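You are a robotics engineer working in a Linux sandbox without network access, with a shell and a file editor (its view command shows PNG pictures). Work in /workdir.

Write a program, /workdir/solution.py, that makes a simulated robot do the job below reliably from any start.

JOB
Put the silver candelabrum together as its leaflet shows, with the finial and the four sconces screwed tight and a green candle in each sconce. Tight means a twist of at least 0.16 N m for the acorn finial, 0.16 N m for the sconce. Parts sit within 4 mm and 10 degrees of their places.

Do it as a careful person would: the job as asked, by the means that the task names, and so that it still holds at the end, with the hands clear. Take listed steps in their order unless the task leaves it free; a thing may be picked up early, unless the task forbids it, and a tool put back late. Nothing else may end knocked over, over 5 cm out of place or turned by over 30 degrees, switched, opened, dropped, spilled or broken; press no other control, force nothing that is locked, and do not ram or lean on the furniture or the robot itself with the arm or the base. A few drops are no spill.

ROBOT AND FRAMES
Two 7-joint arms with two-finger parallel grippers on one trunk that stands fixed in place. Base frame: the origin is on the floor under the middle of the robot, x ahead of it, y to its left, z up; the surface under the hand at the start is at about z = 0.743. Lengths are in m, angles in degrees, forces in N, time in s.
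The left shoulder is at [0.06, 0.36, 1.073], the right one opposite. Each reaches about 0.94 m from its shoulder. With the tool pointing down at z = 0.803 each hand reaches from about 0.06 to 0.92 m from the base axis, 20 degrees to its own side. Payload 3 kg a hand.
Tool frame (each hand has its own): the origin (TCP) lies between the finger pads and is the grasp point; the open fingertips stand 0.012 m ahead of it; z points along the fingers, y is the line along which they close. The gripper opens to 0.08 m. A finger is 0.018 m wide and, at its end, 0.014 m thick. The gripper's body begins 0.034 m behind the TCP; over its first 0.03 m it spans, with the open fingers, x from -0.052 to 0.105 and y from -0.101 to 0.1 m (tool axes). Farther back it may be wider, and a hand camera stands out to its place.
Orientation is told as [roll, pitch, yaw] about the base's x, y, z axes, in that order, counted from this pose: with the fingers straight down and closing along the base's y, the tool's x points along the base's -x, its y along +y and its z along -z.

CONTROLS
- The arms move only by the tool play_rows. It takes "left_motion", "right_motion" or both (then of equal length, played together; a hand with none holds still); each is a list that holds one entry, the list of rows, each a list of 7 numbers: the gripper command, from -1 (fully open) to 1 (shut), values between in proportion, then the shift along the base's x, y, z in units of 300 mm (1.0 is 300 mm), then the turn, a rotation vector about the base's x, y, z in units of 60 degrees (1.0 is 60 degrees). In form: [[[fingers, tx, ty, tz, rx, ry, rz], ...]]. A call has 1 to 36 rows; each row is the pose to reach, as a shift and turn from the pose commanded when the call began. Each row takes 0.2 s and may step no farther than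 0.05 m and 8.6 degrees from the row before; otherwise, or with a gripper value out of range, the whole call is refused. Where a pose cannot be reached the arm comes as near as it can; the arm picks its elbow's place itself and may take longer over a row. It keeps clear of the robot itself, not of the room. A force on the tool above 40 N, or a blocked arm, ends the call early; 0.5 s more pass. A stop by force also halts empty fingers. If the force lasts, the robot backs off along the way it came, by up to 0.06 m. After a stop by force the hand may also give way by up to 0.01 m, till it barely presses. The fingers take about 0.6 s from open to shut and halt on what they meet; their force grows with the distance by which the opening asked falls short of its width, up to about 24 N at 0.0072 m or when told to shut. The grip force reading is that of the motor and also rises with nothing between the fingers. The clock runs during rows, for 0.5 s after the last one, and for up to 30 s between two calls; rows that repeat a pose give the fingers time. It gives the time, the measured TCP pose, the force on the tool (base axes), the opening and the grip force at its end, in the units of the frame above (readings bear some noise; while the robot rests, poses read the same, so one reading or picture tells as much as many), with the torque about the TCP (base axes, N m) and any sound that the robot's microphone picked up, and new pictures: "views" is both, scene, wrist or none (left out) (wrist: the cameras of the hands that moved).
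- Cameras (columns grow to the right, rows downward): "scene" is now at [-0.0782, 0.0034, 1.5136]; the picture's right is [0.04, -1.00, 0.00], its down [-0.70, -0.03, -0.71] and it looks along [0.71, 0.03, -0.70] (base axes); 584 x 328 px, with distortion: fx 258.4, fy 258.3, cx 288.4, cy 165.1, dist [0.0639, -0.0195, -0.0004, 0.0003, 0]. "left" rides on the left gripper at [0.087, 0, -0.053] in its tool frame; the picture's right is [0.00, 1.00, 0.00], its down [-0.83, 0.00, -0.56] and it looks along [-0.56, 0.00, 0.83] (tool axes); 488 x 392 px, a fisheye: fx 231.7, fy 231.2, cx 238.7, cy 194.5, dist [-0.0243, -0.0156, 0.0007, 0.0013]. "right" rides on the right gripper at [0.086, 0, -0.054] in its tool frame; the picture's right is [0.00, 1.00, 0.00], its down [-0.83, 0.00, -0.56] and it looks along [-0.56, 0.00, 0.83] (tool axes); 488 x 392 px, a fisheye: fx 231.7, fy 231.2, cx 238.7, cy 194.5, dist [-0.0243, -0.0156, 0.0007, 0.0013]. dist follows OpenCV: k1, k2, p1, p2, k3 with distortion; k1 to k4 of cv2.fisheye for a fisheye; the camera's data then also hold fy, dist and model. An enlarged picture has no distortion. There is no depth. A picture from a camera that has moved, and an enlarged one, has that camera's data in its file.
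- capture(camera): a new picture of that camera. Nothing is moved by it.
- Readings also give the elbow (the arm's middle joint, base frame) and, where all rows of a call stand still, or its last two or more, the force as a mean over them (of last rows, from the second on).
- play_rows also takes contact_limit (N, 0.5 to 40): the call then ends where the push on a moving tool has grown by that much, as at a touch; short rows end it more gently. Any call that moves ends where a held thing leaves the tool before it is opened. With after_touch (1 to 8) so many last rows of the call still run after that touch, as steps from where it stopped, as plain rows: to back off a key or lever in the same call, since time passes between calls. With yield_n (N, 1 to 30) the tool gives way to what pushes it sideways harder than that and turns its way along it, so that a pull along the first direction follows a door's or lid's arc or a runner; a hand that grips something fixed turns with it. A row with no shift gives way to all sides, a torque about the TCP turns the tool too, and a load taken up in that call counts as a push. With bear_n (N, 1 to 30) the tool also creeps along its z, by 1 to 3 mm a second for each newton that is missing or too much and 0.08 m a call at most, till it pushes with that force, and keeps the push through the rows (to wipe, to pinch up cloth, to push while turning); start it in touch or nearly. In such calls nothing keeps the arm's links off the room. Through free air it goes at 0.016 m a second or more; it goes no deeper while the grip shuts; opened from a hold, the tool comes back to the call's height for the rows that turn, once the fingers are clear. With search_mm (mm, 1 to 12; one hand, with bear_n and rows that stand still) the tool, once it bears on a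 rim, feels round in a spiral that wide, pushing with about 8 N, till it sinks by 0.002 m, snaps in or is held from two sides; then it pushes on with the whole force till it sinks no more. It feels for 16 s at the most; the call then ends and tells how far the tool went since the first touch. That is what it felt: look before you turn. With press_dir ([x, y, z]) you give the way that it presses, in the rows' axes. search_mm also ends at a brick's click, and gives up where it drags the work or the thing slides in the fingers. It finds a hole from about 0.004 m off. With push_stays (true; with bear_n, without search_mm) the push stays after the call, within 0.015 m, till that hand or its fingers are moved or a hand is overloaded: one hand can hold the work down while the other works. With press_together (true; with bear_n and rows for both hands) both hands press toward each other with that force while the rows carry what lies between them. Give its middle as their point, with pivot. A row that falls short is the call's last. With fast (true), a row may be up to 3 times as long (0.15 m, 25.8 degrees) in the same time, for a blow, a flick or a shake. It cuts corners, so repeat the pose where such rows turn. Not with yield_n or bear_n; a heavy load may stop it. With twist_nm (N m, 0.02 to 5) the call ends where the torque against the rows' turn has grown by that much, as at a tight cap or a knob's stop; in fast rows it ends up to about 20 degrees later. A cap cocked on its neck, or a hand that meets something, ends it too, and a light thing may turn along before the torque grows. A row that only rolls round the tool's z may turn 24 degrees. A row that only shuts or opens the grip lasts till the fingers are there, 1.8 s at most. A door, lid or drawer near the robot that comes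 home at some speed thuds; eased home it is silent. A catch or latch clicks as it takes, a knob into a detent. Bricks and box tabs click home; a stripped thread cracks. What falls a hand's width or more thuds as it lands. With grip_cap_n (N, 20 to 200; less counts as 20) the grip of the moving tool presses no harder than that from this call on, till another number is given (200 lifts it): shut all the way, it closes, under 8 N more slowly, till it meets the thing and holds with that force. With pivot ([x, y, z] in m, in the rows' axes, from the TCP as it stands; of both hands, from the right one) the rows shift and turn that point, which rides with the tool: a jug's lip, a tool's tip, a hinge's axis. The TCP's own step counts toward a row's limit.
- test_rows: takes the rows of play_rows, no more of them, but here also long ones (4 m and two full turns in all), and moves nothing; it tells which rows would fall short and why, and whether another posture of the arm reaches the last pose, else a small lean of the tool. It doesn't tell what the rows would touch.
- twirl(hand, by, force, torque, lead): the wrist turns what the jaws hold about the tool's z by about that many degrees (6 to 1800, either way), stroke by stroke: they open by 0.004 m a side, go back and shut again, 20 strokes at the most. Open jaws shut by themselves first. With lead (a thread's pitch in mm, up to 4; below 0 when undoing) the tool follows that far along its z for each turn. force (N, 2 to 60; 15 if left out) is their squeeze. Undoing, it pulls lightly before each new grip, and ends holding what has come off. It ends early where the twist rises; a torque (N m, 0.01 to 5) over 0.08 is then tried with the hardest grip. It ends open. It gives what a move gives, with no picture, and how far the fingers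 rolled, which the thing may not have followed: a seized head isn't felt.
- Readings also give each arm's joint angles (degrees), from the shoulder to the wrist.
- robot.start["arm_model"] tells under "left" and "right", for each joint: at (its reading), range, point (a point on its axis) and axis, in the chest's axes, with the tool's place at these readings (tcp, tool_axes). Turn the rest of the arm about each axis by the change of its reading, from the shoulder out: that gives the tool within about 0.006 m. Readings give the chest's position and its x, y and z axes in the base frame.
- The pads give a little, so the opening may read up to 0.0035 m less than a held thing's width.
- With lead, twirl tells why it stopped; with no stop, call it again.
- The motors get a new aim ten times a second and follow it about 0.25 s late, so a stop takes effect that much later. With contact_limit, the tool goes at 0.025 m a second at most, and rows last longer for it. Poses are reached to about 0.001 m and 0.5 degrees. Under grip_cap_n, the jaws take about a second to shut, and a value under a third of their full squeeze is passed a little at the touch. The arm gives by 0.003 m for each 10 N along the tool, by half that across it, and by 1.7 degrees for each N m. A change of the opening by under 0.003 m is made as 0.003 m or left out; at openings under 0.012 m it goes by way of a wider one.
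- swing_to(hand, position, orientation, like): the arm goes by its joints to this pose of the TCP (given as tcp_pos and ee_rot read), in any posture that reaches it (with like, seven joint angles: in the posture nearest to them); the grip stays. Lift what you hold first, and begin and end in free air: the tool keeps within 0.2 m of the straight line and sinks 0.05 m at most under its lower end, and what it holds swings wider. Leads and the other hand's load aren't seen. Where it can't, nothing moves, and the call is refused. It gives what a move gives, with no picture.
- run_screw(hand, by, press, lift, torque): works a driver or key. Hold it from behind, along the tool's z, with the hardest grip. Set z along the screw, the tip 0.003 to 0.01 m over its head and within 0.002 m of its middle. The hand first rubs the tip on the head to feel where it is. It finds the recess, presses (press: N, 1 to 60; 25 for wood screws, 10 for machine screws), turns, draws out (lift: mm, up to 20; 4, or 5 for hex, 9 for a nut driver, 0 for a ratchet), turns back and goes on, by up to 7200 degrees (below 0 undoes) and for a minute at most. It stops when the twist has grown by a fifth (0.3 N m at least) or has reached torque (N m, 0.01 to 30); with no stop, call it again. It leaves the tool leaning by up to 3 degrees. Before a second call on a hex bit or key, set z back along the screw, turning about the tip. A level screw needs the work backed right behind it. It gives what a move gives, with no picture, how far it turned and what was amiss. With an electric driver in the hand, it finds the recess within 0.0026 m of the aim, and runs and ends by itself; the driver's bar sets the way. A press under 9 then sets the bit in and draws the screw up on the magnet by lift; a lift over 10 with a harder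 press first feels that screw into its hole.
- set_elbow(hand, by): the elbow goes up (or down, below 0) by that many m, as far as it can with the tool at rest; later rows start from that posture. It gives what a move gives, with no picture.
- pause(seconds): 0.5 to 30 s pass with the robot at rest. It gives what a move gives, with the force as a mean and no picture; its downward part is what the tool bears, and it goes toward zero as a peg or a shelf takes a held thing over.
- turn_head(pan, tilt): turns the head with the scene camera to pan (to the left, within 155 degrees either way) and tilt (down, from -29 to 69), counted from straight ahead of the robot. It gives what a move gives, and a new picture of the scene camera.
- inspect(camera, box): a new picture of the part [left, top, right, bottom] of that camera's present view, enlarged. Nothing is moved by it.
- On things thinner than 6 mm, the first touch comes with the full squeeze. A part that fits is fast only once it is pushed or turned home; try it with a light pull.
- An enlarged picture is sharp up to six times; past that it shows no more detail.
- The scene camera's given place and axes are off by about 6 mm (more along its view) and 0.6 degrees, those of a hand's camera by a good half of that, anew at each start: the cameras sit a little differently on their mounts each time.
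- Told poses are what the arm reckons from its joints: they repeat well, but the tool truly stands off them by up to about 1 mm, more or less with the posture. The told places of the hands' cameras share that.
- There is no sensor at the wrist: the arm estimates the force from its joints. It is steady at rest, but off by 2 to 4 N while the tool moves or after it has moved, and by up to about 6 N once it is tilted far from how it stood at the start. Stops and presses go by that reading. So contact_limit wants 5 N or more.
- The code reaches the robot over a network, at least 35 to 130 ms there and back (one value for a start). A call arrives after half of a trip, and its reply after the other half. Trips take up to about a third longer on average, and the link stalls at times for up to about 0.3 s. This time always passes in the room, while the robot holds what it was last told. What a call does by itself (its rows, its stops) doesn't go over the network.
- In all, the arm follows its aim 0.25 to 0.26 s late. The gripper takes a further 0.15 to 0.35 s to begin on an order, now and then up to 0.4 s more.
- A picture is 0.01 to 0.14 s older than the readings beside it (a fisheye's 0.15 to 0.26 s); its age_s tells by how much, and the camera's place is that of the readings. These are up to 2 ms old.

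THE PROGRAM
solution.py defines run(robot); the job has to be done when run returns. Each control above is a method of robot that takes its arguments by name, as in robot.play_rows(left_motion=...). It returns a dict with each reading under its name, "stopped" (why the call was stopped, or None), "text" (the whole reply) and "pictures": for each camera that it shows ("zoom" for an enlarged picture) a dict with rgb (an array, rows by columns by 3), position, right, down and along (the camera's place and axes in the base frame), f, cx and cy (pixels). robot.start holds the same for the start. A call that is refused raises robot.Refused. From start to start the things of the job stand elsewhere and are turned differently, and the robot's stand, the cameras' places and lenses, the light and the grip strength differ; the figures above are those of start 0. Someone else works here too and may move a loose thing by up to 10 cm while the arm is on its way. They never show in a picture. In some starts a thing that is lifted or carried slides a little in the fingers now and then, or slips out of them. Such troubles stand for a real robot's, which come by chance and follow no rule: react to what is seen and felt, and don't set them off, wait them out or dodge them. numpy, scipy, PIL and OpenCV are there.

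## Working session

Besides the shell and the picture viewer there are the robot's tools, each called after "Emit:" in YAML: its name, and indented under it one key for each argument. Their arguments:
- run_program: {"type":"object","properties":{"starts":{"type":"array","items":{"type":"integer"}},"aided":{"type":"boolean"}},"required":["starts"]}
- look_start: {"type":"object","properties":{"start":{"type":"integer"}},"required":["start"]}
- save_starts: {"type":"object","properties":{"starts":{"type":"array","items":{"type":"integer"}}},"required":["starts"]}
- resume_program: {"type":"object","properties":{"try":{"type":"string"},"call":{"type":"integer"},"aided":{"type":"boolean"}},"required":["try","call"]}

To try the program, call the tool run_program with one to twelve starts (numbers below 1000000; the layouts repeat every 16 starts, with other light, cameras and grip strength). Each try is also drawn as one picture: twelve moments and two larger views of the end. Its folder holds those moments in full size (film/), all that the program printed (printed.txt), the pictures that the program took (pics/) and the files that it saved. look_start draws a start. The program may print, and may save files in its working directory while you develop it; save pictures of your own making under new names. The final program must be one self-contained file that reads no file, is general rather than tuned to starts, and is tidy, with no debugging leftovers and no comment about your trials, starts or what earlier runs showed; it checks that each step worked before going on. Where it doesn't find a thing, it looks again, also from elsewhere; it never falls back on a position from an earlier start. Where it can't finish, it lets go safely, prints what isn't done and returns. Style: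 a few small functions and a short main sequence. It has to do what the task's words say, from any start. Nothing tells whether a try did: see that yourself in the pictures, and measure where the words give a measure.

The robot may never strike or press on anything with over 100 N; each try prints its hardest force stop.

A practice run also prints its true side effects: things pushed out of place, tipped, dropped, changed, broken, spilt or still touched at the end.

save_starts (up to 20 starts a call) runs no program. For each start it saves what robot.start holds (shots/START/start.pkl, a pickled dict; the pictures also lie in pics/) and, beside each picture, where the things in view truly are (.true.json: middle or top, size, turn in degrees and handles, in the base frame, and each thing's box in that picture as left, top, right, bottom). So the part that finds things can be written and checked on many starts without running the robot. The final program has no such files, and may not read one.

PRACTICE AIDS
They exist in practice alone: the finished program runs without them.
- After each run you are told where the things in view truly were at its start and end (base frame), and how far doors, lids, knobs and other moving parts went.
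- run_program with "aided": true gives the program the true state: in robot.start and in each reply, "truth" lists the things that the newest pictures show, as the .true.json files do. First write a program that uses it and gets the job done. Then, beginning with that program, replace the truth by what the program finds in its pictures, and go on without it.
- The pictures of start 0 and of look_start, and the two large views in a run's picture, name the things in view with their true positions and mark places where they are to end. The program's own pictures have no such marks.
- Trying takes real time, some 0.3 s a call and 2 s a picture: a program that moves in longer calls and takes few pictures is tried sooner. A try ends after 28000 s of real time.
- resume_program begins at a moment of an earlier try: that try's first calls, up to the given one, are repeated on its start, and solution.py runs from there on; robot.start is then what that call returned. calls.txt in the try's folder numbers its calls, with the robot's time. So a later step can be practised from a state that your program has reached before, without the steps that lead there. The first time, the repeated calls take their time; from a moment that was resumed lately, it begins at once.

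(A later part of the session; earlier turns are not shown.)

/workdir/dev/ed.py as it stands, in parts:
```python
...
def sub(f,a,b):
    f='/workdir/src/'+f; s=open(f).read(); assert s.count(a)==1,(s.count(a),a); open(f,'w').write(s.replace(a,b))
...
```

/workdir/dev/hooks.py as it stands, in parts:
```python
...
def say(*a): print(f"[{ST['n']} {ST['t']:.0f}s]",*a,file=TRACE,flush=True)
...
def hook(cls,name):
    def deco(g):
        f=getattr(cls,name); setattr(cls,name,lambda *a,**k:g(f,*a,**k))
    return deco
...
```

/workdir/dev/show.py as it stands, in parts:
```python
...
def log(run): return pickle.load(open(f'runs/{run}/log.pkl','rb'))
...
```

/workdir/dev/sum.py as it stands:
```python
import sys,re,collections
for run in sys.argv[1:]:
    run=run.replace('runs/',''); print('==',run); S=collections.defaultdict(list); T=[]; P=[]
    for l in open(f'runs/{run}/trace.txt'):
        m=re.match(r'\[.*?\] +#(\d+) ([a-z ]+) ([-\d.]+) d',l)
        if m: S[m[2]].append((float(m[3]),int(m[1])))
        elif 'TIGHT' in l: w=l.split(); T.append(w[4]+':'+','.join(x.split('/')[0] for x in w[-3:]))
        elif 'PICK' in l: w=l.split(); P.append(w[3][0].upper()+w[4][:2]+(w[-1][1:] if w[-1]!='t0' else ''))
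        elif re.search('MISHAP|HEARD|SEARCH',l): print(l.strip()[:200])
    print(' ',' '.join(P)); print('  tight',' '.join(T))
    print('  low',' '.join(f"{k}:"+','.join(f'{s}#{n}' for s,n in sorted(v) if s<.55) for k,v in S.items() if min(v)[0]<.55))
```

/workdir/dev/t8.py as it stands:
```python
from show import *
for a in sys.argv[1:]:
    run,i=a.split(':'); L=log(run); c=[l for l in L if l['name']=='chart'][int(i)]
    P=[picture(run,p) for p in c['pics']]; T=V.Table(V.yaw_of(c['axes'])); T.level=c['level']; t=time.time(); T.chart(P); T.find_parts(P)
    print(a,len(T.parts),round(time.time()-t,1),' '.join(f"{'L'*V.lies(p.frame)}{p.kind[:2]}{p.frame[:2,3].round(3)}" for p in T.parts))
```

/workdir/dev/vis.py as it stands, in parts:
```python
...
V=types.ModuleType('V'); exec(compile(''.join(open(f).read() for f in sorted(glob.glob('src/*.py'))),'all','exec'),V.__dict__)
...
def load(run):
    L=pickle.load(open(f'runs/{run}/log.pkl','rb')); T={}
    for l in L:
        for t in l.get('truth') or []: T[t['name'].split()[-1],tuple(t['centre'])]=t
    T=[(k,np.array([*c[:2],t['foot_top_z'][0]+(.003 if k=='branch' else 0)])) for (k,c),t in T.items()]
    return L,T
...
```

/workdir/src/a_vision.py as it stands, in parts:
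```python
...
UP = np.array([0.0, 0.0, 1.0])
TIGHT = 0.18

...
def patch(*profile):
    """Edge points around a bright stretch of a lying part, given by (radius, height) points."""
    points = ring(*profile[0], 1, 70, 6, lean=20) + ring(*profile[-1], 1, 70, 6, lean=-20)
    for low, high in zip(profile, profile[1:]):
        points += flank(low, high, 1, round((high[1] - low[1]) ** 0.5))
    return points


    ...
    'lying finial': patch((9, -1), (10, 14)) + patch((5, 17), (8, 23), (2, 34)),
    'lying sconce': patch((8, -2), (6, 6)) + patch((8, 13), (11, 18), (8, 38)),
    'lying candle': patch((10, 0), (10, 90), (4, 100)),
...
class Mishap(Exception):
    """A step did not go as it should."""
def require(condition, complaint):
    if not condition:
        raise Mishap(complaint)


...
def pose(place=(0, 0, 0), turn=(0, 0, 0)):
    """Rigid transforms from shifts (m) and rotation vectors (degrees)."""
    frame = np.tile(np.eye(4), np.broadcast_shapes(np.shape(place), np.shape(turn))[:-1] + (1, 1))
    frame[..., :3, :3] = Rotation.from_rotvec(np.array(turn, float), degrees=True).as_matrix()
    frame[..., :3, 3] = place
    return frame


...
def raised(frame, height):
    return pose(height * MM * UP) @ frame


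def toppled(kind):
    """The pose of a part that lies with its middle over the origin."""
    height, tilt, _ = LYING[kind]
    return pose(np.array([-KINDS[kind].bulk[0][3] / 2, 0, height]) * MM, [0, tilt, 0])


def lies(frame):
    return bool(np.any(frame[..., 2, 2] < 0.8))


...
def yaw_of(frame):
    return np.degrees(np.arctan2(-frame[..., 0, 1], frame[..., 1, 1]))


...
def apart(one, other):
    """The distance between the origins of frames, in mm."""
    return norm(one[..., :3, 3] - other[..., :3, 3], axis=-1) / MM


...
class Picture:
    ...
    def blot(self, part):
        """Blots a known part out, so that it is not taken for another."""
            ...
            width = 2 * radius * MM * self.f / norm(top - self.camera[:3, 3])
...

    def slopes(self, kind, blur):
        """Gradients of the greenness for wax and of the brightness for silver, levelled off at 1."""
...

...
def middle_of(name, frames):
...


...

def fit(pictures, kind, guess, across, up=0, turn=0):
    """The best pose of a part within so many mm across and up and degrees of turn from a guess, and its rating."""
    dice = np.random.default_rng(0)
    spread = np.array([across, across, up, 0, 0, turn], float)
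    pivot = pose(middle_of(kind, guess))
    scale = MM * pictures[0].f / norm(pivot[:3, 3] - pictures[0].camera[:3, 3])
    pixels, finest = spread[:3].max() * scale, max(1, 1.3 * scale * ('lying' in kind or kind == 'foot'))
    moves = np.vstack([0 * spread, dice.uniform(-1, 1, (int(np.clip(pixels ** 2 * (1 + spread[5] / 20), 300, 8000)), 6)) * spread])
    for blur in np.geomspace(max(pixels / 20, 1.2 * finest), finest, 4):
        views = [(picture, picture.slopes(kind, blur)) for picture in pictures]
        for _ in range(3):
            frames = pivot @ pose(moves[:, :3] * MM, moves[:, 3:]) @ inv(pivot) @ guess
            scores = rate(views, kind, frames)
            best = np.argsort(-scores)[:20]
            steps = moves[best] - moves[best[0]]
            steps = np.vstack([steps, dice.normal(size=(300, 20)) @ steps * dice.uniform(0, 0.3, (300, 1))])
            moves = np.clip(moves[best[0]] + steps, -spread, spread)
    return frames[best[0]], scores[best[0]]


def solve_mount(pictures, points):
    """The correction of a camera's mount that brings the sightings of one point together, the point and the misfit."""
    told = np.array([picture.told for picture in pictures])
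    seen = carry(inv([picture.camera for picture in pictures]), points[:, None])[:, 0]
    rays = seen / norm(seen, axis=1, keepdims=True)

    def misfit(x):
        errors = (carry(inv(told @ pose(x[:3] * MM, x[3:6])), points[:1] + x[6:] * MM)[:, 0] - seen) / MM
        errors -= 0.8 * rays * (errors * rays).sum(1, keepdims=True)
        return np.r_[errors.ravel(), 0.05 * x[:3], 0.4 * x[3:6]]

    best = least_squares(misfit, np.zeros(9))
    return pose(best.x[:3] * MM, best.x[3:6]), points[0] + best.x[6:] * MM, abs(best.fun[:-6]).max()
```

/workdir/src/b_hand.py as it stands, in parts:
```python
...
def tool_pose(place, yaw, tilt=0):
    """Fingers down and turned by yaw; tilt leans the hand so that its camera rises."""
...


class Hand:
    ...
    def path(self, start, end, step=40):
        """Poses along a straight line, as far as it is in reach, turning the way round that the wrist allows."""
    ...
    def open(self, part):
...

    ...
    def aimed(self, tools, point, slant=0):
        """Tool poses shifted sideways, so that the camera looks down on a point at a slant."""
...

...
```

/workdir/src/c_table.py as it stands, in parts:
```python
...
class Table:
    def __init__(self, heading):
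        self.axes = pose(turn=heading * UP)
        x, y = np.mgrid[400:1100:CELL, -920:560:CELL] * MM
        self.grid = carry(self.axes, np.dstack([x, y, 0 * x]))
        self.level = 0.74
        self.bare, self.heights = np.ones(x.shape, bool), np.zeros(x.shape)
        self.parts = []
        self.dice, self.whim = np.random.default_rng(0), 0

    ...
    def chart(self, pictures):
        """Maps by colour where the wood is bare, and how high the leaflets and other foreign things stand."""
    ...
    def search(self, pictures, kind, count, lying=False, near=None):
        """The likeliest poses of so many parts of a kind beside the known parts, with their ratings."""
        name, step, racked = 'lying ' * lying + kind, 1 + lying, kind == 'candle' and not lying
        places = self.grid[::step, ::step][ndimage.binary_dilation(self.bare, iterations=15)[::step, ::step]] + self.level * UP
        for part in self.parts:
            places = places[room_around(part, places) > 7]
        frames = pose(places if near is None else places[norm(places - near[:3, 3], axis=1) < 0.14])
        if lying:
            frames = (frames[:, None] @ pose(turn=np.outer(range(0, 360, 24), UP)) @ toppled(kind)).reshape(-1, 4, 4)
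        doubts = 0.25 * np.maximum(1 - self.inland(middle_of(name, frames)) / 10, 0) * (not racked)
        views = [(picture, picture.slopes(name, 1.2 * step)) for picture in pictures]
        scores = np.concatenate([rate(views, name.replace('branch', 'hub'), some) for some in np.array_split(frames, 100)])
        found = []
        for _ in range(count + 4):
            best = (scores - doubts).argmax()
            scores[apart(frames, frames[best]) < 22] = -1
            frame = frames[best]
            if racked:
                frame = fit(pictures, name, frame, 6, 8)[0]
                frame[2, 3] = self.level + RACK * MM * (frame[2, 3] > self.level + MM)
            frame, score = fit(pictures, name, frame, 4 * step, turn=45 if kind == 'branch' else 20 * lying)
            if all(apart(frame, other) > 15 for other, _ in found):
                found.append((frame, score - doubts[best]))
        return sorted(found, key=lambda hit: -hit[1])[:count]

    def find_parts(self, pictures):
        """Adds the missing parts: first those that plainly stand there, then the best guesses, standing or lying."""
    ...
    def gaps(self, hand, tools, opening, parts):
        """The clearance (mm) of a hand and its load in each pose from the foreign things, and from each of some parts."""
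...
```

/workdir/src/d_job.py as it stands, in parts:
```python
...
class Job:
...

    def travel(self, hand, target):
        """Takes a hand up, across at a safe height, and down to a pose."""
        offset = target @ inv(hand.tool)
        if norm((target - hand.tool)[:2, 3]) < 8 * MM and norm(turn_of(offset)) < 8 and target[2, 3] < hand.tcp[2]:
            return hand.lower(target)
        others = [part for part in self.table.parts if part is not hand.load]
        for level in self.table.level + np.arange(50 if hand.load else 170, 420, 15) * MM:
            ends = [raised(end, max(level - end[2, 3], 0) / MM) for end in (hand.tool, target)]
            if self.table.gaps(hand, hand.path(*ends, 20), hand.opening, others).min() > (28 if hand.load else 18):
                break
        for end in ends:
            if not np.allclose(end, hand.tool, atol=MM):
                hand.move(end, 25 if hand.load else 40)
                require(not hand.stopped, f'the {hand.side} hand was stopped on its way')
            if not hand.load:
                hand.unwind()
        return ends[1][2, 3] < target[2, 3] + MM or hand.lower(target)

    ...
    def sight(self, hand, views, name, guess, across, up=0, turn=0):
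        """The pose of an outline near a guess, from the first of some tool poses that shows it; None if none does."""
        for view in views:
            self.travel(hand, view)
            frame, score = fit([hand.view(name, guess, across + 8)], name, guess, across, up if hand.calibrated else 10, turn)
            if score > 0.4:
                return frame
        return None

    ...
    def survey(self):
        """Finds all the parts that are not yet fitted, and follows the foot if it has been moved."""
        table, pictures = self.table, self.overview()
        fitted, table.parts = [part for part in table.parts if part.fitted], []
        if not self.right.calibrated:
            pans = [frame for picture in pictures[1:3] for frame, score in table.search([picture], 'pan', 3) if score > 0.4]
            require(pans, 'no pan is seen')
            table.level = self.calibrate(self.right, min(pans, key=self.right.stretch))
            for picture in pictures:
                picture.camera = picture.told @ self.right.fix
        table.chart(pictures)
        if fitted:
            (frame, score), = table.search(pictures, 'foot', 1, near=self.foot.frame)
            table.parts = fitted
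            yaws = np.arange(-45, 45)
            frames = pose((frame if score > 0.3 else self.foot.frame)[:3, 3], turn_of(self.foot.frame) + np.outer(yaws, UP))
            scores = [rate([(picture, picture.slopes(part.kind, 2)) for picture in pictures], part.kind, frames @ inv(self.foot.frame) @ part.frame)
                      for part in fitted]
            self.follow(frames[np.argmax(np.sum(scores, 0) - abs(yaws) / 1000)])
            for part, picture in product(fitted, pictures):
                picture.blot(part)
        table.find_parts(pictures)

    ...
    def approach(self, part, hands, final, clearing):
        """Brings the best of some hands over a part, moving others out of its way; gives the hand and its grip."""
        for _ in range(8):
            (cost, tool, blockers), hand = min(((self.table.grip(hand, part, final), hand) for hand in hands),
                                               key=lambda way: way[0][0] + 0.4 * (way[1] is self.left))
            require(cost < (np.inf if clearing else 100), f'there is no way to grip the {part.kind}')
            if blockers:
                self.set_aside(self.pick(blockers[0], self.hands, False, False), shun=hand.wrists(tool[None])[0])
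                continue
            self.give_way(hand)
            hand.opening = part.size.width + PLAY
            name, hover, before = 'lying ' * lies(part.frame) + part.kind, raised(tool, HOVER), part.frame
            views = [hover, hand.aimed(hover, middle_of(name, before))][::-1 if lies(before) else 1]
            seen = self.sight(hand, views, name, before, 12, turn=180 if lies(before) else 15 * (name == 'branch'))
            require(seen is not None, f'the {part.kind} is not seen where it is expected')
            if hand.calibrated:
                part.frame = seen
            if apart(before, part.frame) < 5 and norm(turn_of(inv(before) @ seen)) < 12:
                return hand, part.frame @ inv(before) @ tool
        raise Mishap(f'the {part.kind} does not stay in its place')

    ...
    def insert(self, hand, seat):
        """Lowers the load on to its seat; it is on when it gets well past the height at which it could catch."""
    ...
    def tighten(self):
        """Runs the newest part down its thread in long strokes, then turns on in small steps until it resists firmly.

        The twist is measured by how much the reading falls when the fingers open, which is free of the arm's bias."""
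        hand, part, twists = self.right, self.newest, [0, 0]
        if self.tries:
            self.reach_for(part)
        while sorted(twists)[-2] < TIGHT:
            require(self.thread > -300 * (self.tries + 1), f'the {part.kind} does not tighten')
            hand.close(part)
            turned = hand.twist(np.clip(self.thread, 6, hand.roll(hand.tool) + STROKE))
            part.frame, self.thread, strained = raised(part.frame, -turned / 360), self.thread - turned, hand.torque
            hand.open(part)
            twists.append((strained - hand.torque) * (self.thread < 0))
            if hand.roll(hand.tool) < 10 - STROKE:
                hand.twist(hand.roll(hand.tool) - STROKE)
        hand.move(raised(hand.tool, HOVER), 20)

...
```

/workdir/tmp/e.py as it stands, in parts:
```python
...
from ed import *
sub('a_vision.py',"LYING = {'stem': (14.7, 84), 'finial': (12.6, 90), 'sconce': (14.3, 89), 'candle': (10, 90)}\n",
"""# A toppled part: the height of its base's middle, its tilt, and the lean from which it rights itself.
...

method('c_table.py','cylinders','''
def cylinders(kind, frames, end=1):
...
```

```bash
cd /workdir && cat > tmp/p.py <<'EOF'
import sys; sys.path.insert(0,'dev')
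from ed import *
sub('a_vision.py',"patch((8, -2), (6, 6)) + patch((8, 13), (11, 18), (8, 38))","patch((6, 0), (5, 6)) + patch((2, 15), (8, 19), (11, 39))")
sub('a_vision.py','def fit(pictures, kind, guess, across, up=0, turn=0):','def refine(pictures, kind, guess, across, up, turn):')
sub('a_vision.py','''def solve_mount(''','''def fit(pictures, name, guess, across, up=0, turn=0):
    """Refines a guess; a lying part is also tried end for end."""
    guesses = [guess]
    if lies(guess):
        attitude = toppled(name.split()[-1])
        guesses.append(guess @ inv(attitude) @ pose(turn=180 * UP) @ attitude)
    return max((refine(pictures, name, guess, across, up, turn) for guess in guesses), key=lambda hit: hit[1])


def solve_mount(''')
sub('d_job.py',"turn=180 if lies(before) else","turn=45 if lies(before) else")
sub('d_job.py',"""            if hand.calibrated:
                part.frame = seen
""","""            part.frame = seen if hand.calibrated else pose(middle_of(name, before) - middle_of(name, seen)) @ seen
""")
sub('d_job.py',"""            require(seen is not None, f'the {part.kind} is not seen where it is expected')
""","""            if seen is None:
                self.table.phantoms.append(part)
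                raise Mishap(f'the {part.kind} is not seen where it is expected')
""")
sub('d_job.py',"""            for part, picture in product(fitted, pictures):
                picture.blot(part)
""","")
sub('c_table.py',"        self.parts = []\n","        self.parts, self.phantoms = [], []\n")
sub('c_table.py',"""        views = [(picture, picture.slopes(name, 1.2""","""        for part in self.phantoms:
            doubts += 0.1 * (part.kind == kind and lies(part.frame) == lying) * (apart(frames, part.frame) < 25)
        for part, picture in product(self.parts, pictures):
            picture.blot(part)
        views = [(picture, picture.slopes(name, 1.2""")
EOF
python3 tmp/p.py; cat > dev/t13.py <<'EOF'
from show import *
# surveys with toppled parts: is each found when it is the only one missing?
R=pickle.load(open('tmp/lying.pkl','rb'))
for run in sys.argv[1:]:
    L=log(run); ref={k:f for r,k,l,f in R if r==run}
    for c in [l for l in L if l['name']=='chart'][-2:]:
        P=[picture(run,p) for p in c['pics']]; T=V.Table(V.yaw_of(c['axes'])); T.level=c['level']; T.chart(P)
        out=[]; old=T.search; t=time.time()
        def search(P,kind,n,lying=False):
            r=old(P,kind,max(n,2),lying)
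            if lying or n==1 and kind in ref:
                f,s=r[0]; out.append(f"{'L'*lying}{kind[:2]} {s:.2f}"+(f"/{r[1][1]:.2f} d{V.apart(f,ref[kind]):.0f}" if lying and kind in ref else ''))
            return r[:n]
        T.search=search; T.find_parts(P); print(run,len(T.parts),round(time.time()-t),' | '.join(out))
EOF
python3 dev/t13.py 029_start12 029_start13 029_start14 020_start7 > tmp/o1 & python3 dev/t13.py 029_start15 029_start19 029_start24 020_start8; wait; cat tmp/o1; python3 dev/t8.py 025_start6:1 025_start6:2 025_start6:3 | grep -o '^[^ ]* [0-9]*\|L*st\[[^]]*\]' | xargs
```

```text
029_start15 15 67 st 0.34 | fi 0.36 | sc 0.26 | Lsc 0.53/0.52 d224 | st 0.34 | Lst 0.34/0.31 d369 | ca 0.48 | Lca 0.81/0.55 d2 | fi 0.36 | Lfi 0.54/0.38 d2
029_start15 16 67 st 0.42 | fi 0.38 | sc 0.29 | Lsc 0.55/0.51 d224 | st 0.42 | Lst 0.34/0.34 d386 | ca 0.62 | Lca 0.82/0.51 d2 | fi 0.38 | Lfi 0.61/0.55 d466
029_start19 16 53 st 0.42 | st 0.42 | Lst 0.62/0.21 d4 | ca 0.47 | Lca 0.78/0.60 d3 | Lfi 0.47
029_start19 16 54 st 0.39 | st 0.39 | Lst 0.63/0.33 d4 | ca 0.49 | Lca 0.79/0.52 d3 | Lfi 0.36
029_start24 16 56 st 0.43 | fi 0.36 | st 0.43 | Lst 0.59/0.36 d3 | ca 0.47 | Lca 0.79/0.56 d5 | fi 0.36 | Lfi 0.59/0.36 d3
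029_start24 16 55 st 0.42 | fi 0.35 | st 0.42 | Lst 0.58/0.34 d2 | ca 0.41 | Lca 0.79/0.63 d6 | fi 0.35 | Lfi 0.59/0.36 d3
020_start8 16 45 fi 0.32 | sc 0.24 | Lsc 0.47/0.34 d2 | fi 0.32 | Lfi 0.52/0.50 d610
020_start8 16 42 fi 0.35 | sc 0.22 | Lsc 0.49/0.38 d3 | fi 0.35 | Lfi 0.45/0.42 d5
029_start12 16 64 st 0.42 | fi 0.39 | sc 0.30 | Lsc 0.63/0.40 d2 | st 0.42 | Lst 0.60/0.38 d3 | ca 0.47 | Lca 0.77/0.53 d2 | fi 0.39 | Lfi 0.58/0.43 d1
029_start12 16 64 st 0.42 | fi 0.41 | sc 0.28 | Lsc 0.67/0.47 d1 | st 0.42 | Lst 0.63/0.48 d2 | ca 0.47 | Lca 0.77/0.51 d2 | fi 0.41 | Lfi 0.57/0.51 d2
029_start13 16 66 st 0.32 | fi 0.39 | sc 0.20 | Lsc 0.57/0.43 d4 | st 0.32 | Lst 0.62/0.38 d2 | ca 0.45 | Lca 0.80/0.56 d4 | fi 0.39 | Lfi 0.66/0.33 d1
029_start13 16 62 st 0.42 | fi 0.41 | sc 0.29 | Lsc 0.54/0.40 d3 | st 0.42 | Lst 0.63/0.34 d3 | ca 0.50 | Lca 0.80/0.55 d4 | fi 0.41 | Lfi 0.61/0.35 d1
029_start14 16 66 st 0.43 | fi 0.37 | sc 0.22 | Lsc 0.68/0.40 d4 | st 0.43 | Lst 0.66/0.34 d3 | ca 0.44 | Lca 0.81/0.56 d2 | fi 0.37 | Lfi 0.62/0.34 d1
029_start14 16 67 st 0.41 | fi 0.38 | sc 0.29 | Lsc 0.68/0.49 d4 | st 0.41 | Lst 0.68/0.45 d3 | ca 0.48 | Lca 0.78/0.52 d2 | fi 0.38 | Lfi 0.60/0.34 d1
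020_start7 16 53 sc 0.23 | Lsc 0.45/0.40 d5 | ca 0.45 | Lca 0.79/0.79 d1 | Lfi 0.39
020_start7 16 42 sc 0.28 | Lsc 0.48/0.45 d3 | ca 0.51 | Lca 0.78/0.52 d2
Still running in the background as job /tmp/bash_jobs.1000/5cb61a467442 (pid 5995).
```

```bash
cd /workdir && tail -1 /tmp/bash_jobs.1000/5cb61a467442/stdout; cat > tmp/p.py <<'EOF'
import sys; sys.path.insert(0,'dev')
from ed import *
sub('d_job.py',"""        for view in views:
            self.travel(hand, view)
""","""        for view in views:
            while self.clearance(hand, view[None]) < 10:
                view = raised(view, 10)
            self.travel(hand, view)
""")
sub('d_job.py',"""        others = [part for part in self.table.parts if part is not hand.load]
""","")
sub('d_job.py',"self.table.gaps(hand, hand.path(*ends, 20), hand.opening, others).min() >","self.clearance(hand, hand.path(*ends, 20)) >")
sub('d_job.py',"""    def travel(self""","""    def clearance(self, hand, tools):
        return self.table.gaps(hand, tools, hand.opening, [part for part in self.table.parts if part is not hand.load]).min()

    def travel(self""")
sub('d_job.py',"""            if score > 0.4:
                return frame""","""            if score > (0.45 if lies(guess) else 0.4):
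                return frame""")
sub('d_job.py',"""            views = [hover, hand.aimed(hover, middle_of(name, before))]""","""            if lies(before):
                hover = raised(tool_pose(hover[:3, 3], yaw_of(hover)), 40)
            views = [hover, hand.aimed(hover, middle_of(name, before))]""")
sub('d_job.py',"self.newest, [0, 0]","self.newest, [0] * 4")
sub('d_job.py',"while sorted(twists)[-2] < TIGHT:","while np.mean(twists[-2:]) < 1.5 * TIGHT and np.mean(twists[-4:]) < TIGHT:")
sub('a_vision.py',"TIGHT = 0.18","TIGHT = 0.185")
EOF
python3 tmp/p.py; cat > dev/e10.py <<'EOF'
@hook(Hand,'twist')
def _(f,s,a,**k):
    r=f(s,a,**k)
    if a>50:
        ST['strokes']=ST.get('strokes',0)+1
        if ST['strokes'] in(1+int(s.shoulder[0]*1e4+s.lens['f']*10)%7,15): raise Mishap('injected')
    return r
EOF
cat >> dev/hooks.py <<'EOF'
@hook(Hand,'unwind')
def _(f,s):
    j=s.joints; f(s)
    if abs(j[2])>100 and s.tcp[2]>s.shoulder[2]: say('SWING',s.side,j,s.joints)
EOF
sed -i "s/'MISHAP|HEARD|SEARCH',l): print(l.strip()\[:200\])/'MISHAP|HEARD|SEARCH|SWING',l): print(l.strip().replace('the right tool went since the first touch: ','')[:130 if 'SWING' in l else 75])/" dev/sum.py
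./build.sh dev/hooks.py dev/e10.py
```

```text
020_start7 16 42 sc 0.28 | Lsc 0.48/0.45 d3 | ca 0.51 | Lca 0.78/0.52 d2
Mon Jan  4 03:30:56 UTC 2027
```

Emit:
run_program:
  starts: [108,109,110,111,113,115,118,114]
  aided: true

```text
start 108: the program ran to its end; ended at 668 s after 295 calls; force stops 1, the hardest at 59 N; side effects: none; picture: runs/030_start108/film.png
truly, at the start (base frame, m): candelabrum foot middle [0.71, 0.021, 0.805], turned -86.0 degrees; baluster stem middle [0.611, 0.109, 0.769], turned -92.0 degrees; four-armed branch middle [0.835, 0.197, 0.757], turned -91.0 degrees; drip pan middle [0.59, -0.05, 0.739], turned -84.0 degrees; green candle middle [0.668, -0.223, 0.789], turned -95.0 degrees; drip pan middle [0.831, -0.015, 0.739], turned -65.0 degrees; green candle middle [0.727, -0.229, 0.789], turned -95.0 degrees; drip pan middle [0.712, -0.102, 0.739], turned -94.0 degrees; green candle middle [0.787, -0.234, 0.789], turned -95.0 degrees; drip pan middle [0.899, -0.112, 0.739], turned -95.0 degrees; green candle middle [0.847, -0.24, 0.789], turned -95.0 degrees; acorn finial middle [0.672, 0.16, 0.753], turned -57.0 degrees; sconce middle [0.567, -0.166, 0.753], turned -72.0 degrees; sconce middle [0.634, -0.154, 0.753], turned -75.0 degrees; sconce middle [0.701, -0.165, 0.753], turned -101.0 degrees; sconce middle [0.827, -0.155, 0.753], turned -114.0 degrees
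truly, at the end (base frame, m): candelabrum foot middle [0.614, -0.493, 0.805], turned -125.0 degrees; baluster stem middle [0.613, -0.493, 0.799], turned -125.0 degrees; four-armed branch middle [0.614, -0.493, 0.857], turned 145.0 degrees; drip pan middle [0.59, -0.05, 0.739], turned -84.0 degrees; green candle middle [0.668, -0.223, 0.789], turned -95.0 degrees; drip pan middle [0.831, -0.015, 0.739], turned -65.0 degrees; green candle middle [0.727, -0.229, 0.789], turned -95.0 degrees; drip pan middle [0.712, -0.102, 0.739], turned -94.0 degrees; green candle middle [0.787, -0.234, 0.789], turned -95.0 degrees; drip pan middle [0.899, -0.112, 0.739], turned -95.0 degrees; green candle middle [0.847, -0.24, 0.789], turned -95.0 degrees; acorn finial middle [0.614, -0.493, 0.886], turned 149.0 degrees; sconce middle [0.567, -0.166, 0.753], turned -72.0 degrees; sconce middle [0.634, -0.154, 0.753], turned -75.0 degrees; sconce middle [0.701, -0.165, 0.753], turned -101.0 degrees; sconce middle [0.827, -0.155, 0.753], turned -114.0 degrees
Setback: the finial has slipped
Setback: injected
Setback: the finial is not in its seat
Setback: the finial is not in its seat
Setback: the finial is not in its seat
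Setback: the finial is not in its seat
Setback: the finial is not in its seat
Setback: the finial is not in its seat
Setback: the finial is not in its seat
Not fitted: finial, pan, pan, pan, pan, sconce, sconce, sconce, sconce, candle, candle, candle, candle

start 109: the program ran to its end; ended at 1189 s after 552 calls; force stops 0; side effects: none; picture: runs/030_start109/film.png
truly, at the start (base frame, m): candelabrum foot middle [0.703, 0.022, 0.806], turned -79.0 degrees; baluster stem middle [0.667, 0.167, 0.77], turned -66.0 degrees; four-armed branch middle [0.805, 0.192, 0.757], turned -85.0 degrees; drip pan middle [0.572, -0.025, 0.74], turned -123.0 degrees; green candle middle [0.557, -0.262, 0.79], turned -102.0 degrees; drip pan middle [0.677, -0.101, 0.74], turned -90.0 degrees; green candle middle [0.615, -0.274, 0.79], turned -102.0 degrees; drip pan middle [0.766, -0.102, 0.74], turned -81.0 degrees; green candle middle [0.674, -0.286, 0.79], turned -102.0 degrees; drip pan middle [0.838, -0.104, 0.74], turned -103.0 degrees; green candle middle [0.733, -0.299, 0.79], turned -102.0 degrees; acorn finial middle [0.568, 0.212, 0.754], turned -107.0 degrees; sconce middle [0.58, -0.203, 0.754], turned -102.0 degrees; sconce middle [0.637, -0.199, 0.754], turned -87.0 degrees; sconce middle [0.731, -0.2, 0.754], turned -63.0 degrees; sconce middle [0.789, -0.194, 0.754], turned -82.0 degrees
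truly, at the end (base frame, m): candelabrum foot middle [0.65, -0.467, 0.806], turned 62.0 degrees; baluster stem middle [0.65, -0.467, 0.8], turned 29.0 degrees; four-armed branch middle [0.65, -0.467, 0.857], turned -29.0 degrees; drip pan middle [0.673, -0.549, 0.876], turned 117.0 degrees; green candle middle [0.557, -0.262, 0.79], turned -102.0 degrees; drip pan middle [0.569, -0.49, 0.876], turned 99.0 degrees; green candle middle [0.615, -0.274, 0.79], turned -102.0 degrees; drip pan middle [0.626, -0.386, 0.876], turned -118.0 degrees; green candle middle [0.674, -0.286, 0.79], turned -102.0 degrees; drip pan middle [0.732, -0.445, 0.876], turned 148.0 degrees; green candle middle [0.733, -0.299, 0.79], turned -102.0 degrees; acorn finial middle [0.65, -0.467, 0.884], turned -16.0 degrees; sconce middle [0.58, -0.203, 0.754], turned -102.0 degrees; sconce middle [0.637, -0.199, 0.754], turned -87.0 degrees; sconce middle [0.731, -0.2, 0.754], turned -63.0 degrees; sconce middle [0.673, -0.549, 0.892], turned 148.0 degrees
Setback: the stem has slipped
Setback: injected
Setback: the pan has slipped
Setback: injected
Setback: the fingers missed the sconce
Setback: the sconce is not in its seat
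Setback: the sconce is not in its seat
Setback: the sconce is not in its seat
Setback: the sconce is not in its seat
Setback: the sconce is not in its seat
Setback: the sconce is not in its seat
Not fitted: sconce, sconce, sconce, sconce, candle, candle, candle, candle

start 110: the program ran to its end; ended at 663 s after 300 calls; force stops 0; side effects: none; picture: runs/030_start110/film.png
truly, at the start (base frame, m): candelabrum foot middle [0.712, 0.008, 0.815], turned -109.0 degrees; baluster stem middle [0.71, 0.12, 0.779], turned -84.0 degrees; four-armed branch middle [0.866, 0.167, 0.766], turned -93.0 degrees; drip pan middle [0.595, 0.012, 0.749], turned -84.0 degrees; green candle middle [0.568, -0.31, 0.799], turned -77.0 degrees; drip pan middle [0.832, -0.025, 0.749], turned -98.0 degrees; green candle middle [0.627, -0.297, 0.799], turned -77.0 degrees; drip pan middle [0.735, -0.117, 0.749], turned -87.0 degrees; green candle middle [0.685, -0.283, 0.799], turned -77.0 degrees; drip pan middle [0.89, -0.137, 0.749], turned -111.0 degrees; green candle middle [0.744, -0.27, 0.799], turned -77.0 degrees; acorn finial middle [0.708, 0.23, 0.763], turned -130.0 degrees; sconce middle [0.642, -0.177, 0.763], turned -80.0 degrees; sconce middle [0.733, -0.19, 0.763], turned -103.0 degrees; sconce middle [0.792, -0.177, 0.763], turned -111.0 degrees; sconce middle [0.843, -0.218, 0.763], turned -104.0 degrees
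truly, at the end (base frame, m): candelabrum foot middle [0.601, -0.536, 0.815], turned -147.0 degrees; baluster stem middle [0.601, -0.536, 0.809], turned -132.0 degrees; four-armed branch middle [0.601, -0.536, 0.866], turned 123.0 degrees; drip pan middle [0.595, 0.012, 0.749], turned -84.0 degrees; green candle middle [0.568, -0.31, 0.799], turned -77.0 degrees; drip pan middle [0.832, -0.025, 0.749], turned -98.0 degrees; green candle middle [0.627, -0.297, 0.799], turned -77.0 degrees; drip pan middle [0.735, -0.117, 0.749], turned -87.0 degrees; green candle middle [0.685, -0.283, 0.799], turned -77.0 degrees; drip pan middle [0.89, -0.137, 0.749], turned -111.0 degrees; green candle middle [0.744, -0.27, 0.799], turned -77.0 degrees; acorn finial middle [0.601, -0.536, 0.894], turned -110.0 degrees; sconce middle [0.642, -0.177, 0.763], turned -80.0 degrees; sconce middle [0.733, -0.19, 0.763], turned -103.0 degrees; sconce middle [0.792, -0.177, 0.763], turned -111.0 degrees; sconce middle [0.843, -0.218, 0.763], turned -104.0 degrees
Setback: injected
Setback: the finial is not in its seat
Setback: the finial is not in its seat
Setback: the finial is not in its seat
Setback: the finial is not in its seat
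Setback: the finial is not in its seat
Setback: the finial is not in its seat
Setback: the finial is not in its seat
Not fitted: finial, pan, pan, pan, pan, sconce, sconce, sconce, sconce, candle, candle, candle, candle

start 111: the program ran to its end; ended at 2451 s after 1180 calls; force stops 0; side effects: none; picture: runs/030_start111/film.png
truly, at the start (base frame, m): candelabrum foot middle [0.761, 0.177, 0.814], turned -102.0 degrees; baluster stem middle [0.616, 0.161, 0.779], turned -63.0 degrees; four-armed branch middle [0.783, 0.367, 0.766], turned -66.0 degrees; drip pan middle [0.632, 0.065, 0.749], turned -67.0 degrees; green candle middle [0.631, -0.145, 0.799], turned -85.0 degrees; drip pan middle [0.71, 0.051, 0.749], turned -87.0 degrees; green candle middle [0.691, -0.14, 0.799], turned -85.0 degrees; drip pan middle [0.781, 0.023, 0.749], turned -90.0 degrees; green candle middle [0.75, -0.134, 0.799], turned -85.0 degrees; drip pan middle [0.858, -0.012, 0.749], turned -89.0 degrees; green candle middle [0.81, -0.129, 0.799], turned -85.0 degrees; acorn finial middle [0.534, 0.329, 0.763], turned -79.0 degrees; sconce middle [0.653, -0.047, 0.763], turned -75.0 degrees; sconce middle [0.7, -0.057, 0.763], turned -83.0 degrees; sconce middle [0.786, -0.046, 0.763], turned -105.0 degrees; sconce middle [0.876, -0.077, 0.763], turned -59.0 degrees
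truly, at the end (base frame, m): candelabrum foot middle [0.696, -0.442, 0.814], turned 166.0 degrees; baluster stem middle [0.696, -0.441, 0.809], turned -163.0 degrees; four-armed branch middle [0.696, -0.441, 0.866], turned -100.0 degrees; drip pan middle [0.765, -0.392, 0.885], turned 145.0 degrees; green candle middle [0.627, -0.491, 0.948], turned -118.0 degrees; drip pan middle [0.745, -0.51, 0.885], turned 73.0 degrees; green candle middle [0.745, -0.51, 0.948], turned 156.0 degrees; drip pan middle [0.627, -0.49, 0.885], turned 138.0 degrees; green candle middle [0.647, -0.372, 0.948], turned -105.0 degrees; drip pan middle [0.647, -0.373, 0.885], turned 21.0 degrees; green candle middle [0.766, -0.392, 0.948], turned -146.0 degrees; acorn finial middle [0.696, -0.442, 0.893], turned 175.0 degrees; sconce middle [0.627, -0.491, 0.901], turned -131.0 degrees; sconce middle [0.745, -0.511, 0.901], turned -147.0 degrees; sconce middle [0.765, -0.392, 0.901], turned 157.0 degrees; sconce middle [0.647, -0.372, 0.901], turned -92.0 degrees
Setback: the foot has slipped
Setback: the finial has slipped
Setback: the finial has slipped
Setback: the finial has slipped
Setback: the hand met something over the finial
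Setback: the hand met something over the finial
Setback: injected
Setback: the finial is not in its seat
Setback: the finial is not in its seat
Setback: the finial is not in its seat
Setback: the pan has slipped
Setback: injected
Setback: the fingers missed the sconce
Setback: the pan is not seen where it is expected
The candelabrum is complete.

start 113: the program ran to its end; ended at 695 s after 304 calls; force stops 0; side effects: none; picture: runs/030_start113/film.png
truly, at the start (base frame, m): candelabrum foot middle [0.702, 0.118, 0.808], turned -90.0 degrees; baluster stem middle [0.602, 0.221, 0.772], turned -75.0 degrees; four-armed branch middle [0.775, 0.286, 0.759], turned -91.0 degrees; drip pan middle [0.564, 0.035, 0.742], turned -100.0 degrees; green candle middle [0.655, -0.178, 0.792], turned -84.0 degrees; drip pan middle [0.68, -0.009, 0.742], turned -95.0 degrees; green candle middle [0.715, -0.172, 0.792], turned -84.0 degrees; drip pan middle [0.765, -0.005, 0.742], turned -76.0 degrees; green candle middle [0.775, -0.166, 0.792], turned -84.0 degrees; drip pan middle [0.849, 0.082, 0.742], turned -122.0 degrees; green candle middle [0.834, -0.159, 0.792], turned -84.0 degrees; acorn finial middle [0.572, 0.322, 0.756], turned -93.0 degrees; sconce middle [0.6, -0.106, 0.756], turned -77.0 degrees; sconce middle [0.697, -0.086, 0.756], turned -96.0 degrees; sconce middle [0.752, -0.081, 0.756], turned -48.0 degrees; sconce middle [0.867, -0.085, 0.756], turned -76.0 degrees
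truly, at the end (base frame, m): candelabrum foot middle [0.631, -0.389, 0.808], turned -138.0 degrees; baluster stem middle [0.63, -0.389, 0.802], turned -115.0 degrees; four-armed branch middle [0.631, -0.389, 0.859], turned -138.0 degrees; drip pan middle [0.564, 0.035, 0.742], turned -100.0 degrees; green candle middle [0.655, -0.178, 0.792], turned -84.0 degrees; drip pan middle [0.68, -0.009, 0.742], turned -95.0 degrees; green candle middle [0.715, -0.172, 0.792], turned -84.0 degrees; drip pan middle [0.765, -0.005, 0.742], turned -76.0 degrees; green candle middle [0.775, -0.166, 0.792], turned -84.0 degrees; drip pan middle [0.849, 0.082, 0.742], turned -122.0 degrees; green candle middle [0.834, -0.159, 0.792], turned -84.0 degrees; acorn finial middle [0.631, -0.389, 0.888], turned -57.0 degrees; sconce middle [0.6, -0.106, 0.756], turned -77.0 degrees; sconce middle [0.697, -0.086, 0.756], turned -96.0 degrees; sconce middle [0.752, -0.081, 0.756], turned -48.0 degrees; sconce middle [0.867, -0.085, 0.756], turned -76.0 degrees
Setback: the finial is not seen where it is expected
Setback: the finial has slipped
Setback: injected
Setback: the finial is not in its seat
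Setback: the finial is not in its seat
Setback: the finial is not in its seat
Setback: the finial is not in its seat
Setback: the finial is not in its seat
Setback: the finial is not in its seat
Setback: the finial is not in its seat
Not fitted: finial, pan, pan, pan, pan, sconce, sconce, sconce, sconce, candle, candle, candle, candle

start 115: the program ran to its end; ended at 840 s after 381 calls; force stops 0; side effects: none; picture: runs/030_start115/film.png
truly, at the start (base frame, m): candelabrum foot middle [0.764, 0.022, 0.812], turned -86.0 degrees; baluster stem middle [0.661, 0.17, 0.776], turned -93.0 degrees; four-armed branch middle [0.846, 0.205, 0.763], turned -85.0 degrees; drip pan middle [0.633, -0.084, 0.746], turned -96.0 degrees; green candle middle [0.638, -0.239, 0.796], turned -97.0 degrees; drip pan middle [0.705, -0.1, 0.746], turned -94.0 degrees; green candle middle [0.698, -0.247, 0.796], turned -97.0 degrees; drip pan middle [0.784, -0.097, 0.746], turned -122.0 degrees; green candle middle [0.757, -0.255, 0.796], turned -97.0 degrees; drip pan middle [0.877, -0.082, 0.746], turned -106.0 degrees; green candle middle [0.817, -0.263, 0.796], turned -97.0 degrees; acorn finial middle [0.678, 0.274, 0.76], turned -108.0 degrees; sconce middle [0.558, -0.115, 0.76], turned -73.0 degrees; sconce middle [0.66, -0.158, 0.76], turned -68.0 degrees; sconce middle [0.772, -0.178, 0.76], turned -89.0 degrees; sconce middle [0.875, -0.182, 0.76], turned -94.0 degrees
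truly, at the end (base frame, m): candelabrum foot middle [0.598, -0.527, 0.812], turned -129.0 degrees; baluster stem middle [0.598, -0.526, 0.806], turned -150.0 degrees; four-armed branch middle [0.599, -0.527, 0.863], turned -129.0 degrees; drip pan middle [0.633, -0.084, 0.746], turned -96.0 degrees; green candle middle [0.638, -0.239, 0.796], turned -97.0 degrees; drip pan middle [0.705, -0.1, 0.746], turned -94.0 degrees; green candle middle [0.698, -0.247, 0.796], turned -97.0 degrees; drip pan middle [0.784, -0.097, 0.746], turned -122.0 degrees; green candle middle [0.757, -0.255, 0.796], turned -97.0 degrees; drip pan middle [0.877, -0.082, 0.746], turned -106.0 degrees; green candle middle [0.817, -0.263, 0.796], turned -97.0 degrees; acorn finial middle [0.598, -0.527, 0.891], turned -47.0 degrees; sconce middle [0.558, -0.115, 0.76], turned -73.0 degrees; sconce middle [0.66, -0.158, 0.76], turned -68.0 degrees; sconce middle [0.772, -0.178, 0.76], turned -89.0 degrees; sconce middle [0.875, -0.182, 0.76], turned -94.0 degrees
Setback: the finial has slipped
Setback: the finial has slipped
Setback: the finial has slipped
Setback: injected
Setback: the finial is not in its seat
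Setback: the finial is not in its seat
Setback: the finial is not in its seat
Setback: the finial is not in its seat
Setback: the finial is not in its seat
Setback: the finial is not in its seat
Setback: the finial is not in its seat
Not fitted: finial, pan, pan, pan, pan, sconce, sconce, sconce, sconce, candle, candle, candle, candle

start 118: the program ran to its end; ended at 571 s after 222 calls; force stops 0; side effects: cdl stem on the floor; picture: runs/030_start118/film.png
truly, at the start (base frame, m): candelabrum foot middle [0.541, -0.497, 0.802], turned -123.0 degrees; baluster stem middle [0.633, -0.36, 0.767], turned -143.0 degrees; four-armed branch middle [0.751, -0.432, 0.754], turned -125.0 degrees; drip pan middle [0.385, -0.525, 0.737], turned -111.0 degrees; green candle middle [0.295, -0.618, 0.787], turned -141.0 degrees; drip pan middle [0.434, -0.578, 0.737], turned -137.0 degrees; green candle middle [0.332, -0.665, 0.787], turned -141.0 degrees; drip pan middle [0.485, -0.628, 0.737], turned -129.0 degrees; green candle middle [0.37, -0.712, 0.787], turned -141.0 degrees; drip pan middle [0.594, -0.64, 0.737], turned -122.0 degrees; green candle middle [0.407, -0.758, 0.787], turned -141.0 degrees; acorn finial middle [0.65, -0.265, 0.751], turned -129.0 degrees; sconce middle [0.331, -0.475, 0.751], turned -120.0 degrees; sconce middle [0.365, -0.603, 0.751], turned -130.0 degrees; sconce middle [0.454, -0.69, 0.751], turned -140.0 degrees; sconce middle [0.515, -0.787, 0.751], turned -127.0 degrees
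truly, at the end (base frame, m): candelabrum foot middle [0.051, -0.906, 0.802], turned -180.0 degrees; baluster stem middle [-0.176, -0.75, 0.009], turned -132.0 degrees; four-armed branch middle [0.751, -0.432, 0.754], turned -125.0 degrees; drip pan middle [0.385, -0.525, 0.737], turned -111.0 degrees; green candle middle [0.295, -0.618, 0.787], turned -141.0 degrees; drip pan middle [0.434, -0.578, 0.737], turned -137.0 degrees; green candle middle [0.332, -0.665, 0.787], turned -141.0 degrees; drip pan middle [0.485, -0.628, 0.737], turned -129.0 degrees; green candle middle [0.37, -0.712, 0.787], turned -141.0 degrees; drip pan middle [0.594, -0.64, 0.737], turned -122.0 degrees; green candle middle [0.407, -0.758, 0.787], turned -141.0 degrees; acorn finial middle [0.65, -0.265, 0.751], turned -129.0 degrees; sconce middle [0.331, -0.475, 0.751], turned -120.0 degrees; sconce middle [0.365, -0.603, 0.751], turned -130.0 degrees; sconce middle [0.454, -0.69, 0.751], turned -140.0 degrees; sconce middle [0.515, -0.787, 0.751], turned -127.0 degrees
Setback: the stem has slipped
Setback: no stem is found
Setback: the stem is not seen where it is expected
Setback: no stem is found
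Setback: no stem is found
Setback: no stem is found
Setback: no stem is found
Setback: no stem is found
Not fitted: stem, branch, finial, pan, pan, pan, pan, sconce, sconce, sconce, sconce, candle, candle, candle, candle

start 114: the program ran to its end; ended at 737 s after 335 calls; force stops 0; side effects: none; picture: runs/030_start114/film.png
truly, at the start (base frame, m): candelabrum foot middle [0.759, 0.094, 0.817], turned -75.0 degrees; baluster stem middle [0.636, 0.208, 0.782], turned -94.0 degrees; four-armed branch middle [0.813, 0.285, 0.769], turned -102.0 degrees; drip pan middle [0.654, -0.04, 0.752], turned -88.0 degrees; green candle middle [0.625, -0.182, 0.802], turned -94.0 degrees; drip pan middle [0.611, 0.092, 0.752], turned -124.0 degrees; green candle middle [0.685, -0.186, 0.802], turned -94.0 degrees; drip pan middle [0.729, -0.043, 0.752], turned -91.0 degrees; green candle middle [0.745, -0.19, 0.802], turned -94.0 degrees; drip pan middle [0.831, -0.029, 0.752], turned -120.0 degrees; green candle middle [0.804, -0.194, 0.802], turned -94.0 degrees; acorn finial middle [0.589, 0.296, 0.766], turned -114.0 degrees; sconce middle [0.605, -0.099, 0.766], turned -108.0 degrees; sconce middle [0.651, 0.02, 0.766], turned -111.0 degrees; sconce middle [0.733, -0.112, 0.766], turned -108.0 degrees; sconce middle [0.923, -0.138, 0.766], turned -120.0 degrees
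truly, at the end (base frame, m): candelabrum foot middle [0.649, -0.443, 0.817], turned -100.0 degrees; baluster stem middle [0.649, -0.443, 0.812], turned -168.0 degrees; four-armed branch middle [0.649, -0.444, 0.869], turned 170.0 degrees; drip pan middle [0.654, -0.04, 0.752], turned -88.0 degrees; green candle middle [0.625, -0.182, 0.802], turned -94.0 degrees; drip pan middle [0.611, 0.092, 0.752], turned -124.0 degrees; green candle middle [0.685, -0.186, 0.802], turned -94.0 degrees; drip pan middle [0.729, -0.043, 0.752], turned -91.0 degrees; green candle middle [0.745, -0.19, 0.802], turned -94.0 degrees; drip pan middle [0.831, -0.029, 0.752], turned -120.0 degrees; green candle middle [0.804, -0.194, 0.802], turned -94.0 degrees; acorn finial middle [0.649, -0.443, 0.898], turned 116.0 degrees; sconce middle [0.605, -0.099, 0.766], turned -108.0 degrees; sconce middle [0.651, 0.02, 0.766], turned -111.0 degrees; sconce middle [0.733, -0.112, 0.766], turned -108.0 degrees; sconce middle [0.923, -0.138, 0.766], turned -120.0 degrees
Setback: the finial is not seen where it is expected
Setback: injected
Setback: the finial is not in its seat
Setback: the finial is not in its seat
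Setback: the finial is not in its seat
Setback: the finial is not in its seat
Setback: the finial is not in its seat
Setback: the finial is not in its seat
Setback: the finial is not in its seat
Not fitted: finial, pan, pan, pan, pan, sconce, sconce, sconce, sconce, candle, candle, candle, candle
```

```bash
cd /workdir && tail -1 /tmp/bash_jobs.1000/5cb61a467442/stdout; echo 108; grep -n 'STOP\|MISHAP\|HEARD' runs/030_start108/trace.txt | cut -c1-150 | head -8; for r in runs/030* runs/028*; do for n in $(grep 'has slipped' $r/trace.txt | sed 's/^\[\([0-9]*\).*/\1/'); do echo "$r $(grep "^\[$n .*MISHAP" $r/trace.txt | cut -d' ' -f2,5) $(grep "^\[$n .*HEARD" $r/trace.txt | cut -d' ' -f4) pick$(awk -v n=$n '{k=substr($1,2)+0; if(k<=n&&/PICK/) p=$0} END{print p}' $r/trace.txt | sed 's/PICK//; s/  */ /g') at $(awk -v n=$n '$1==n' $r/joints.txt | grep -o '\[[^]]*\]' | head -1) n=$n"; done; done | sed 's/runs.0//'
```

```text
025_start6:1 15 025_start6:2 15 025_start6:3 16 st[ 0.131 -0.998]
108
27:[151 318s]   STOP play_rows  after the stop); the commanded pose is now the measured one [-0.3, -1.9, 1.0] [-1.4, 1.5, 2.2]
28:[151 318s] MISHAP the finial has slipped
35:[185 404s]   STOP play_rows ose now lies on the row's line, as far along as the tool got [-1.0, -2.1, 0.5] [-0.4, 1.8, -2.4]
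37:[203 450s] MISHAP injected
42:[222 488s] MISHAP the finial is not in its seat
47:[234 518s] MISHAP the finial is not in its seat
52:[246 548s] MISHAP the finial is not in its seat
57:[258 577s] MISHAP the finial is not in its seat
30_start108 318s] finial  pick[145 306s] right finial [0.611 0.144 0.748] y2 t0 at [0.614 0.146 0.785] n=151
30_start109 166s] stem  pick[67 152s] right stem [0.601 0.095 0.78 ] y-4 t0 at [0.601 0.095 0.892] n=74
30_start109 714s] pan  pick[322 700s] right pan [ 0.765 -0.103 0.75 ] y32 t0 at [ 0.764 -0.103  0.887] n=329
30_start111 94s] foot  pick[30 67s] right foot [0.761 0.178 0.859] y-180 t28 at [ 0.683 -0.421  0.929] n=42
30_start111 384s] finial  pick[171 372s] right finial [0.562 0.18 0.759] y-3 t0 at [0.562 0.181 0.854] n=178
30_start111 504s] finial  pick[224 481s] right finial [0.576 0.185 0.762] y87 t26 at [ 0.58  -0.019  0.811] n=235
30_start111 664s] finial  pick[301 646s] right finial [0.577 0.16 0.759] y39 t0 at [ 0.715 -0.316  0.935] n=309
30_start111 1542s] pan  pick[711 1527s] right pan [0.613 0.145 0.759] y-3 t0 at [0.623 0.059 0.934] n=719
30_start113 336s] finial  pick[146 320s] right finial [0.519 0.272 0.751] y-54 t0 at [0.574 0.092 0.88 ] n=154
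30_start115 318s] finial  pick[145 305s] left finial [0.678 0.273 0.756] y1 t0 at [0.678 0.273 0.793] n=152
30_start115 381s] finial  pick[174 368s] left finial [0.673 0.263 0.756] y2 t0 at [0.673 0.263 0.793] n=181
30_start115 444s] finial  pick[202 430s] left finial [0.672 0.257 0.756] y2 t0 at [0.635 0.157 0.792] n=210
30_start118 141s] stem  pick[51 120s] right stem [ 0.632 -0.36 0.777] y-0 t0 at [ 0.208 -0.82   0.936] n=60
28_start2 1392s] sconce  pick[651 1379s] right sconce [ 0.584 -0.096 0.765] y-1 t0 at [ 0.584 -0.096  0.878] n=658
28_start5 78s] foot  pick[29 67s] right foot [0.782 0.105 0.855] y177 t28 at [0.783 0.104 0.886] n=35
28_start6 210s] branch  pick[84 196s] right branch [ 0.75 -0.432 0.758] y-29 t0 at [ 0.75  -0.432  0.914] n=91
28_start6 670s] finial  pick[271 656s] right finial [ 0.65 -0.264 0.744] y-2 t0 at [ 0.583 -0.339  0.916] n=279
28_start7 306s] finial  pick[130 291s] left finial [0.727 0.139 0.76 ] y3 t0 at [0.647 0.076 0.796] n=138
```

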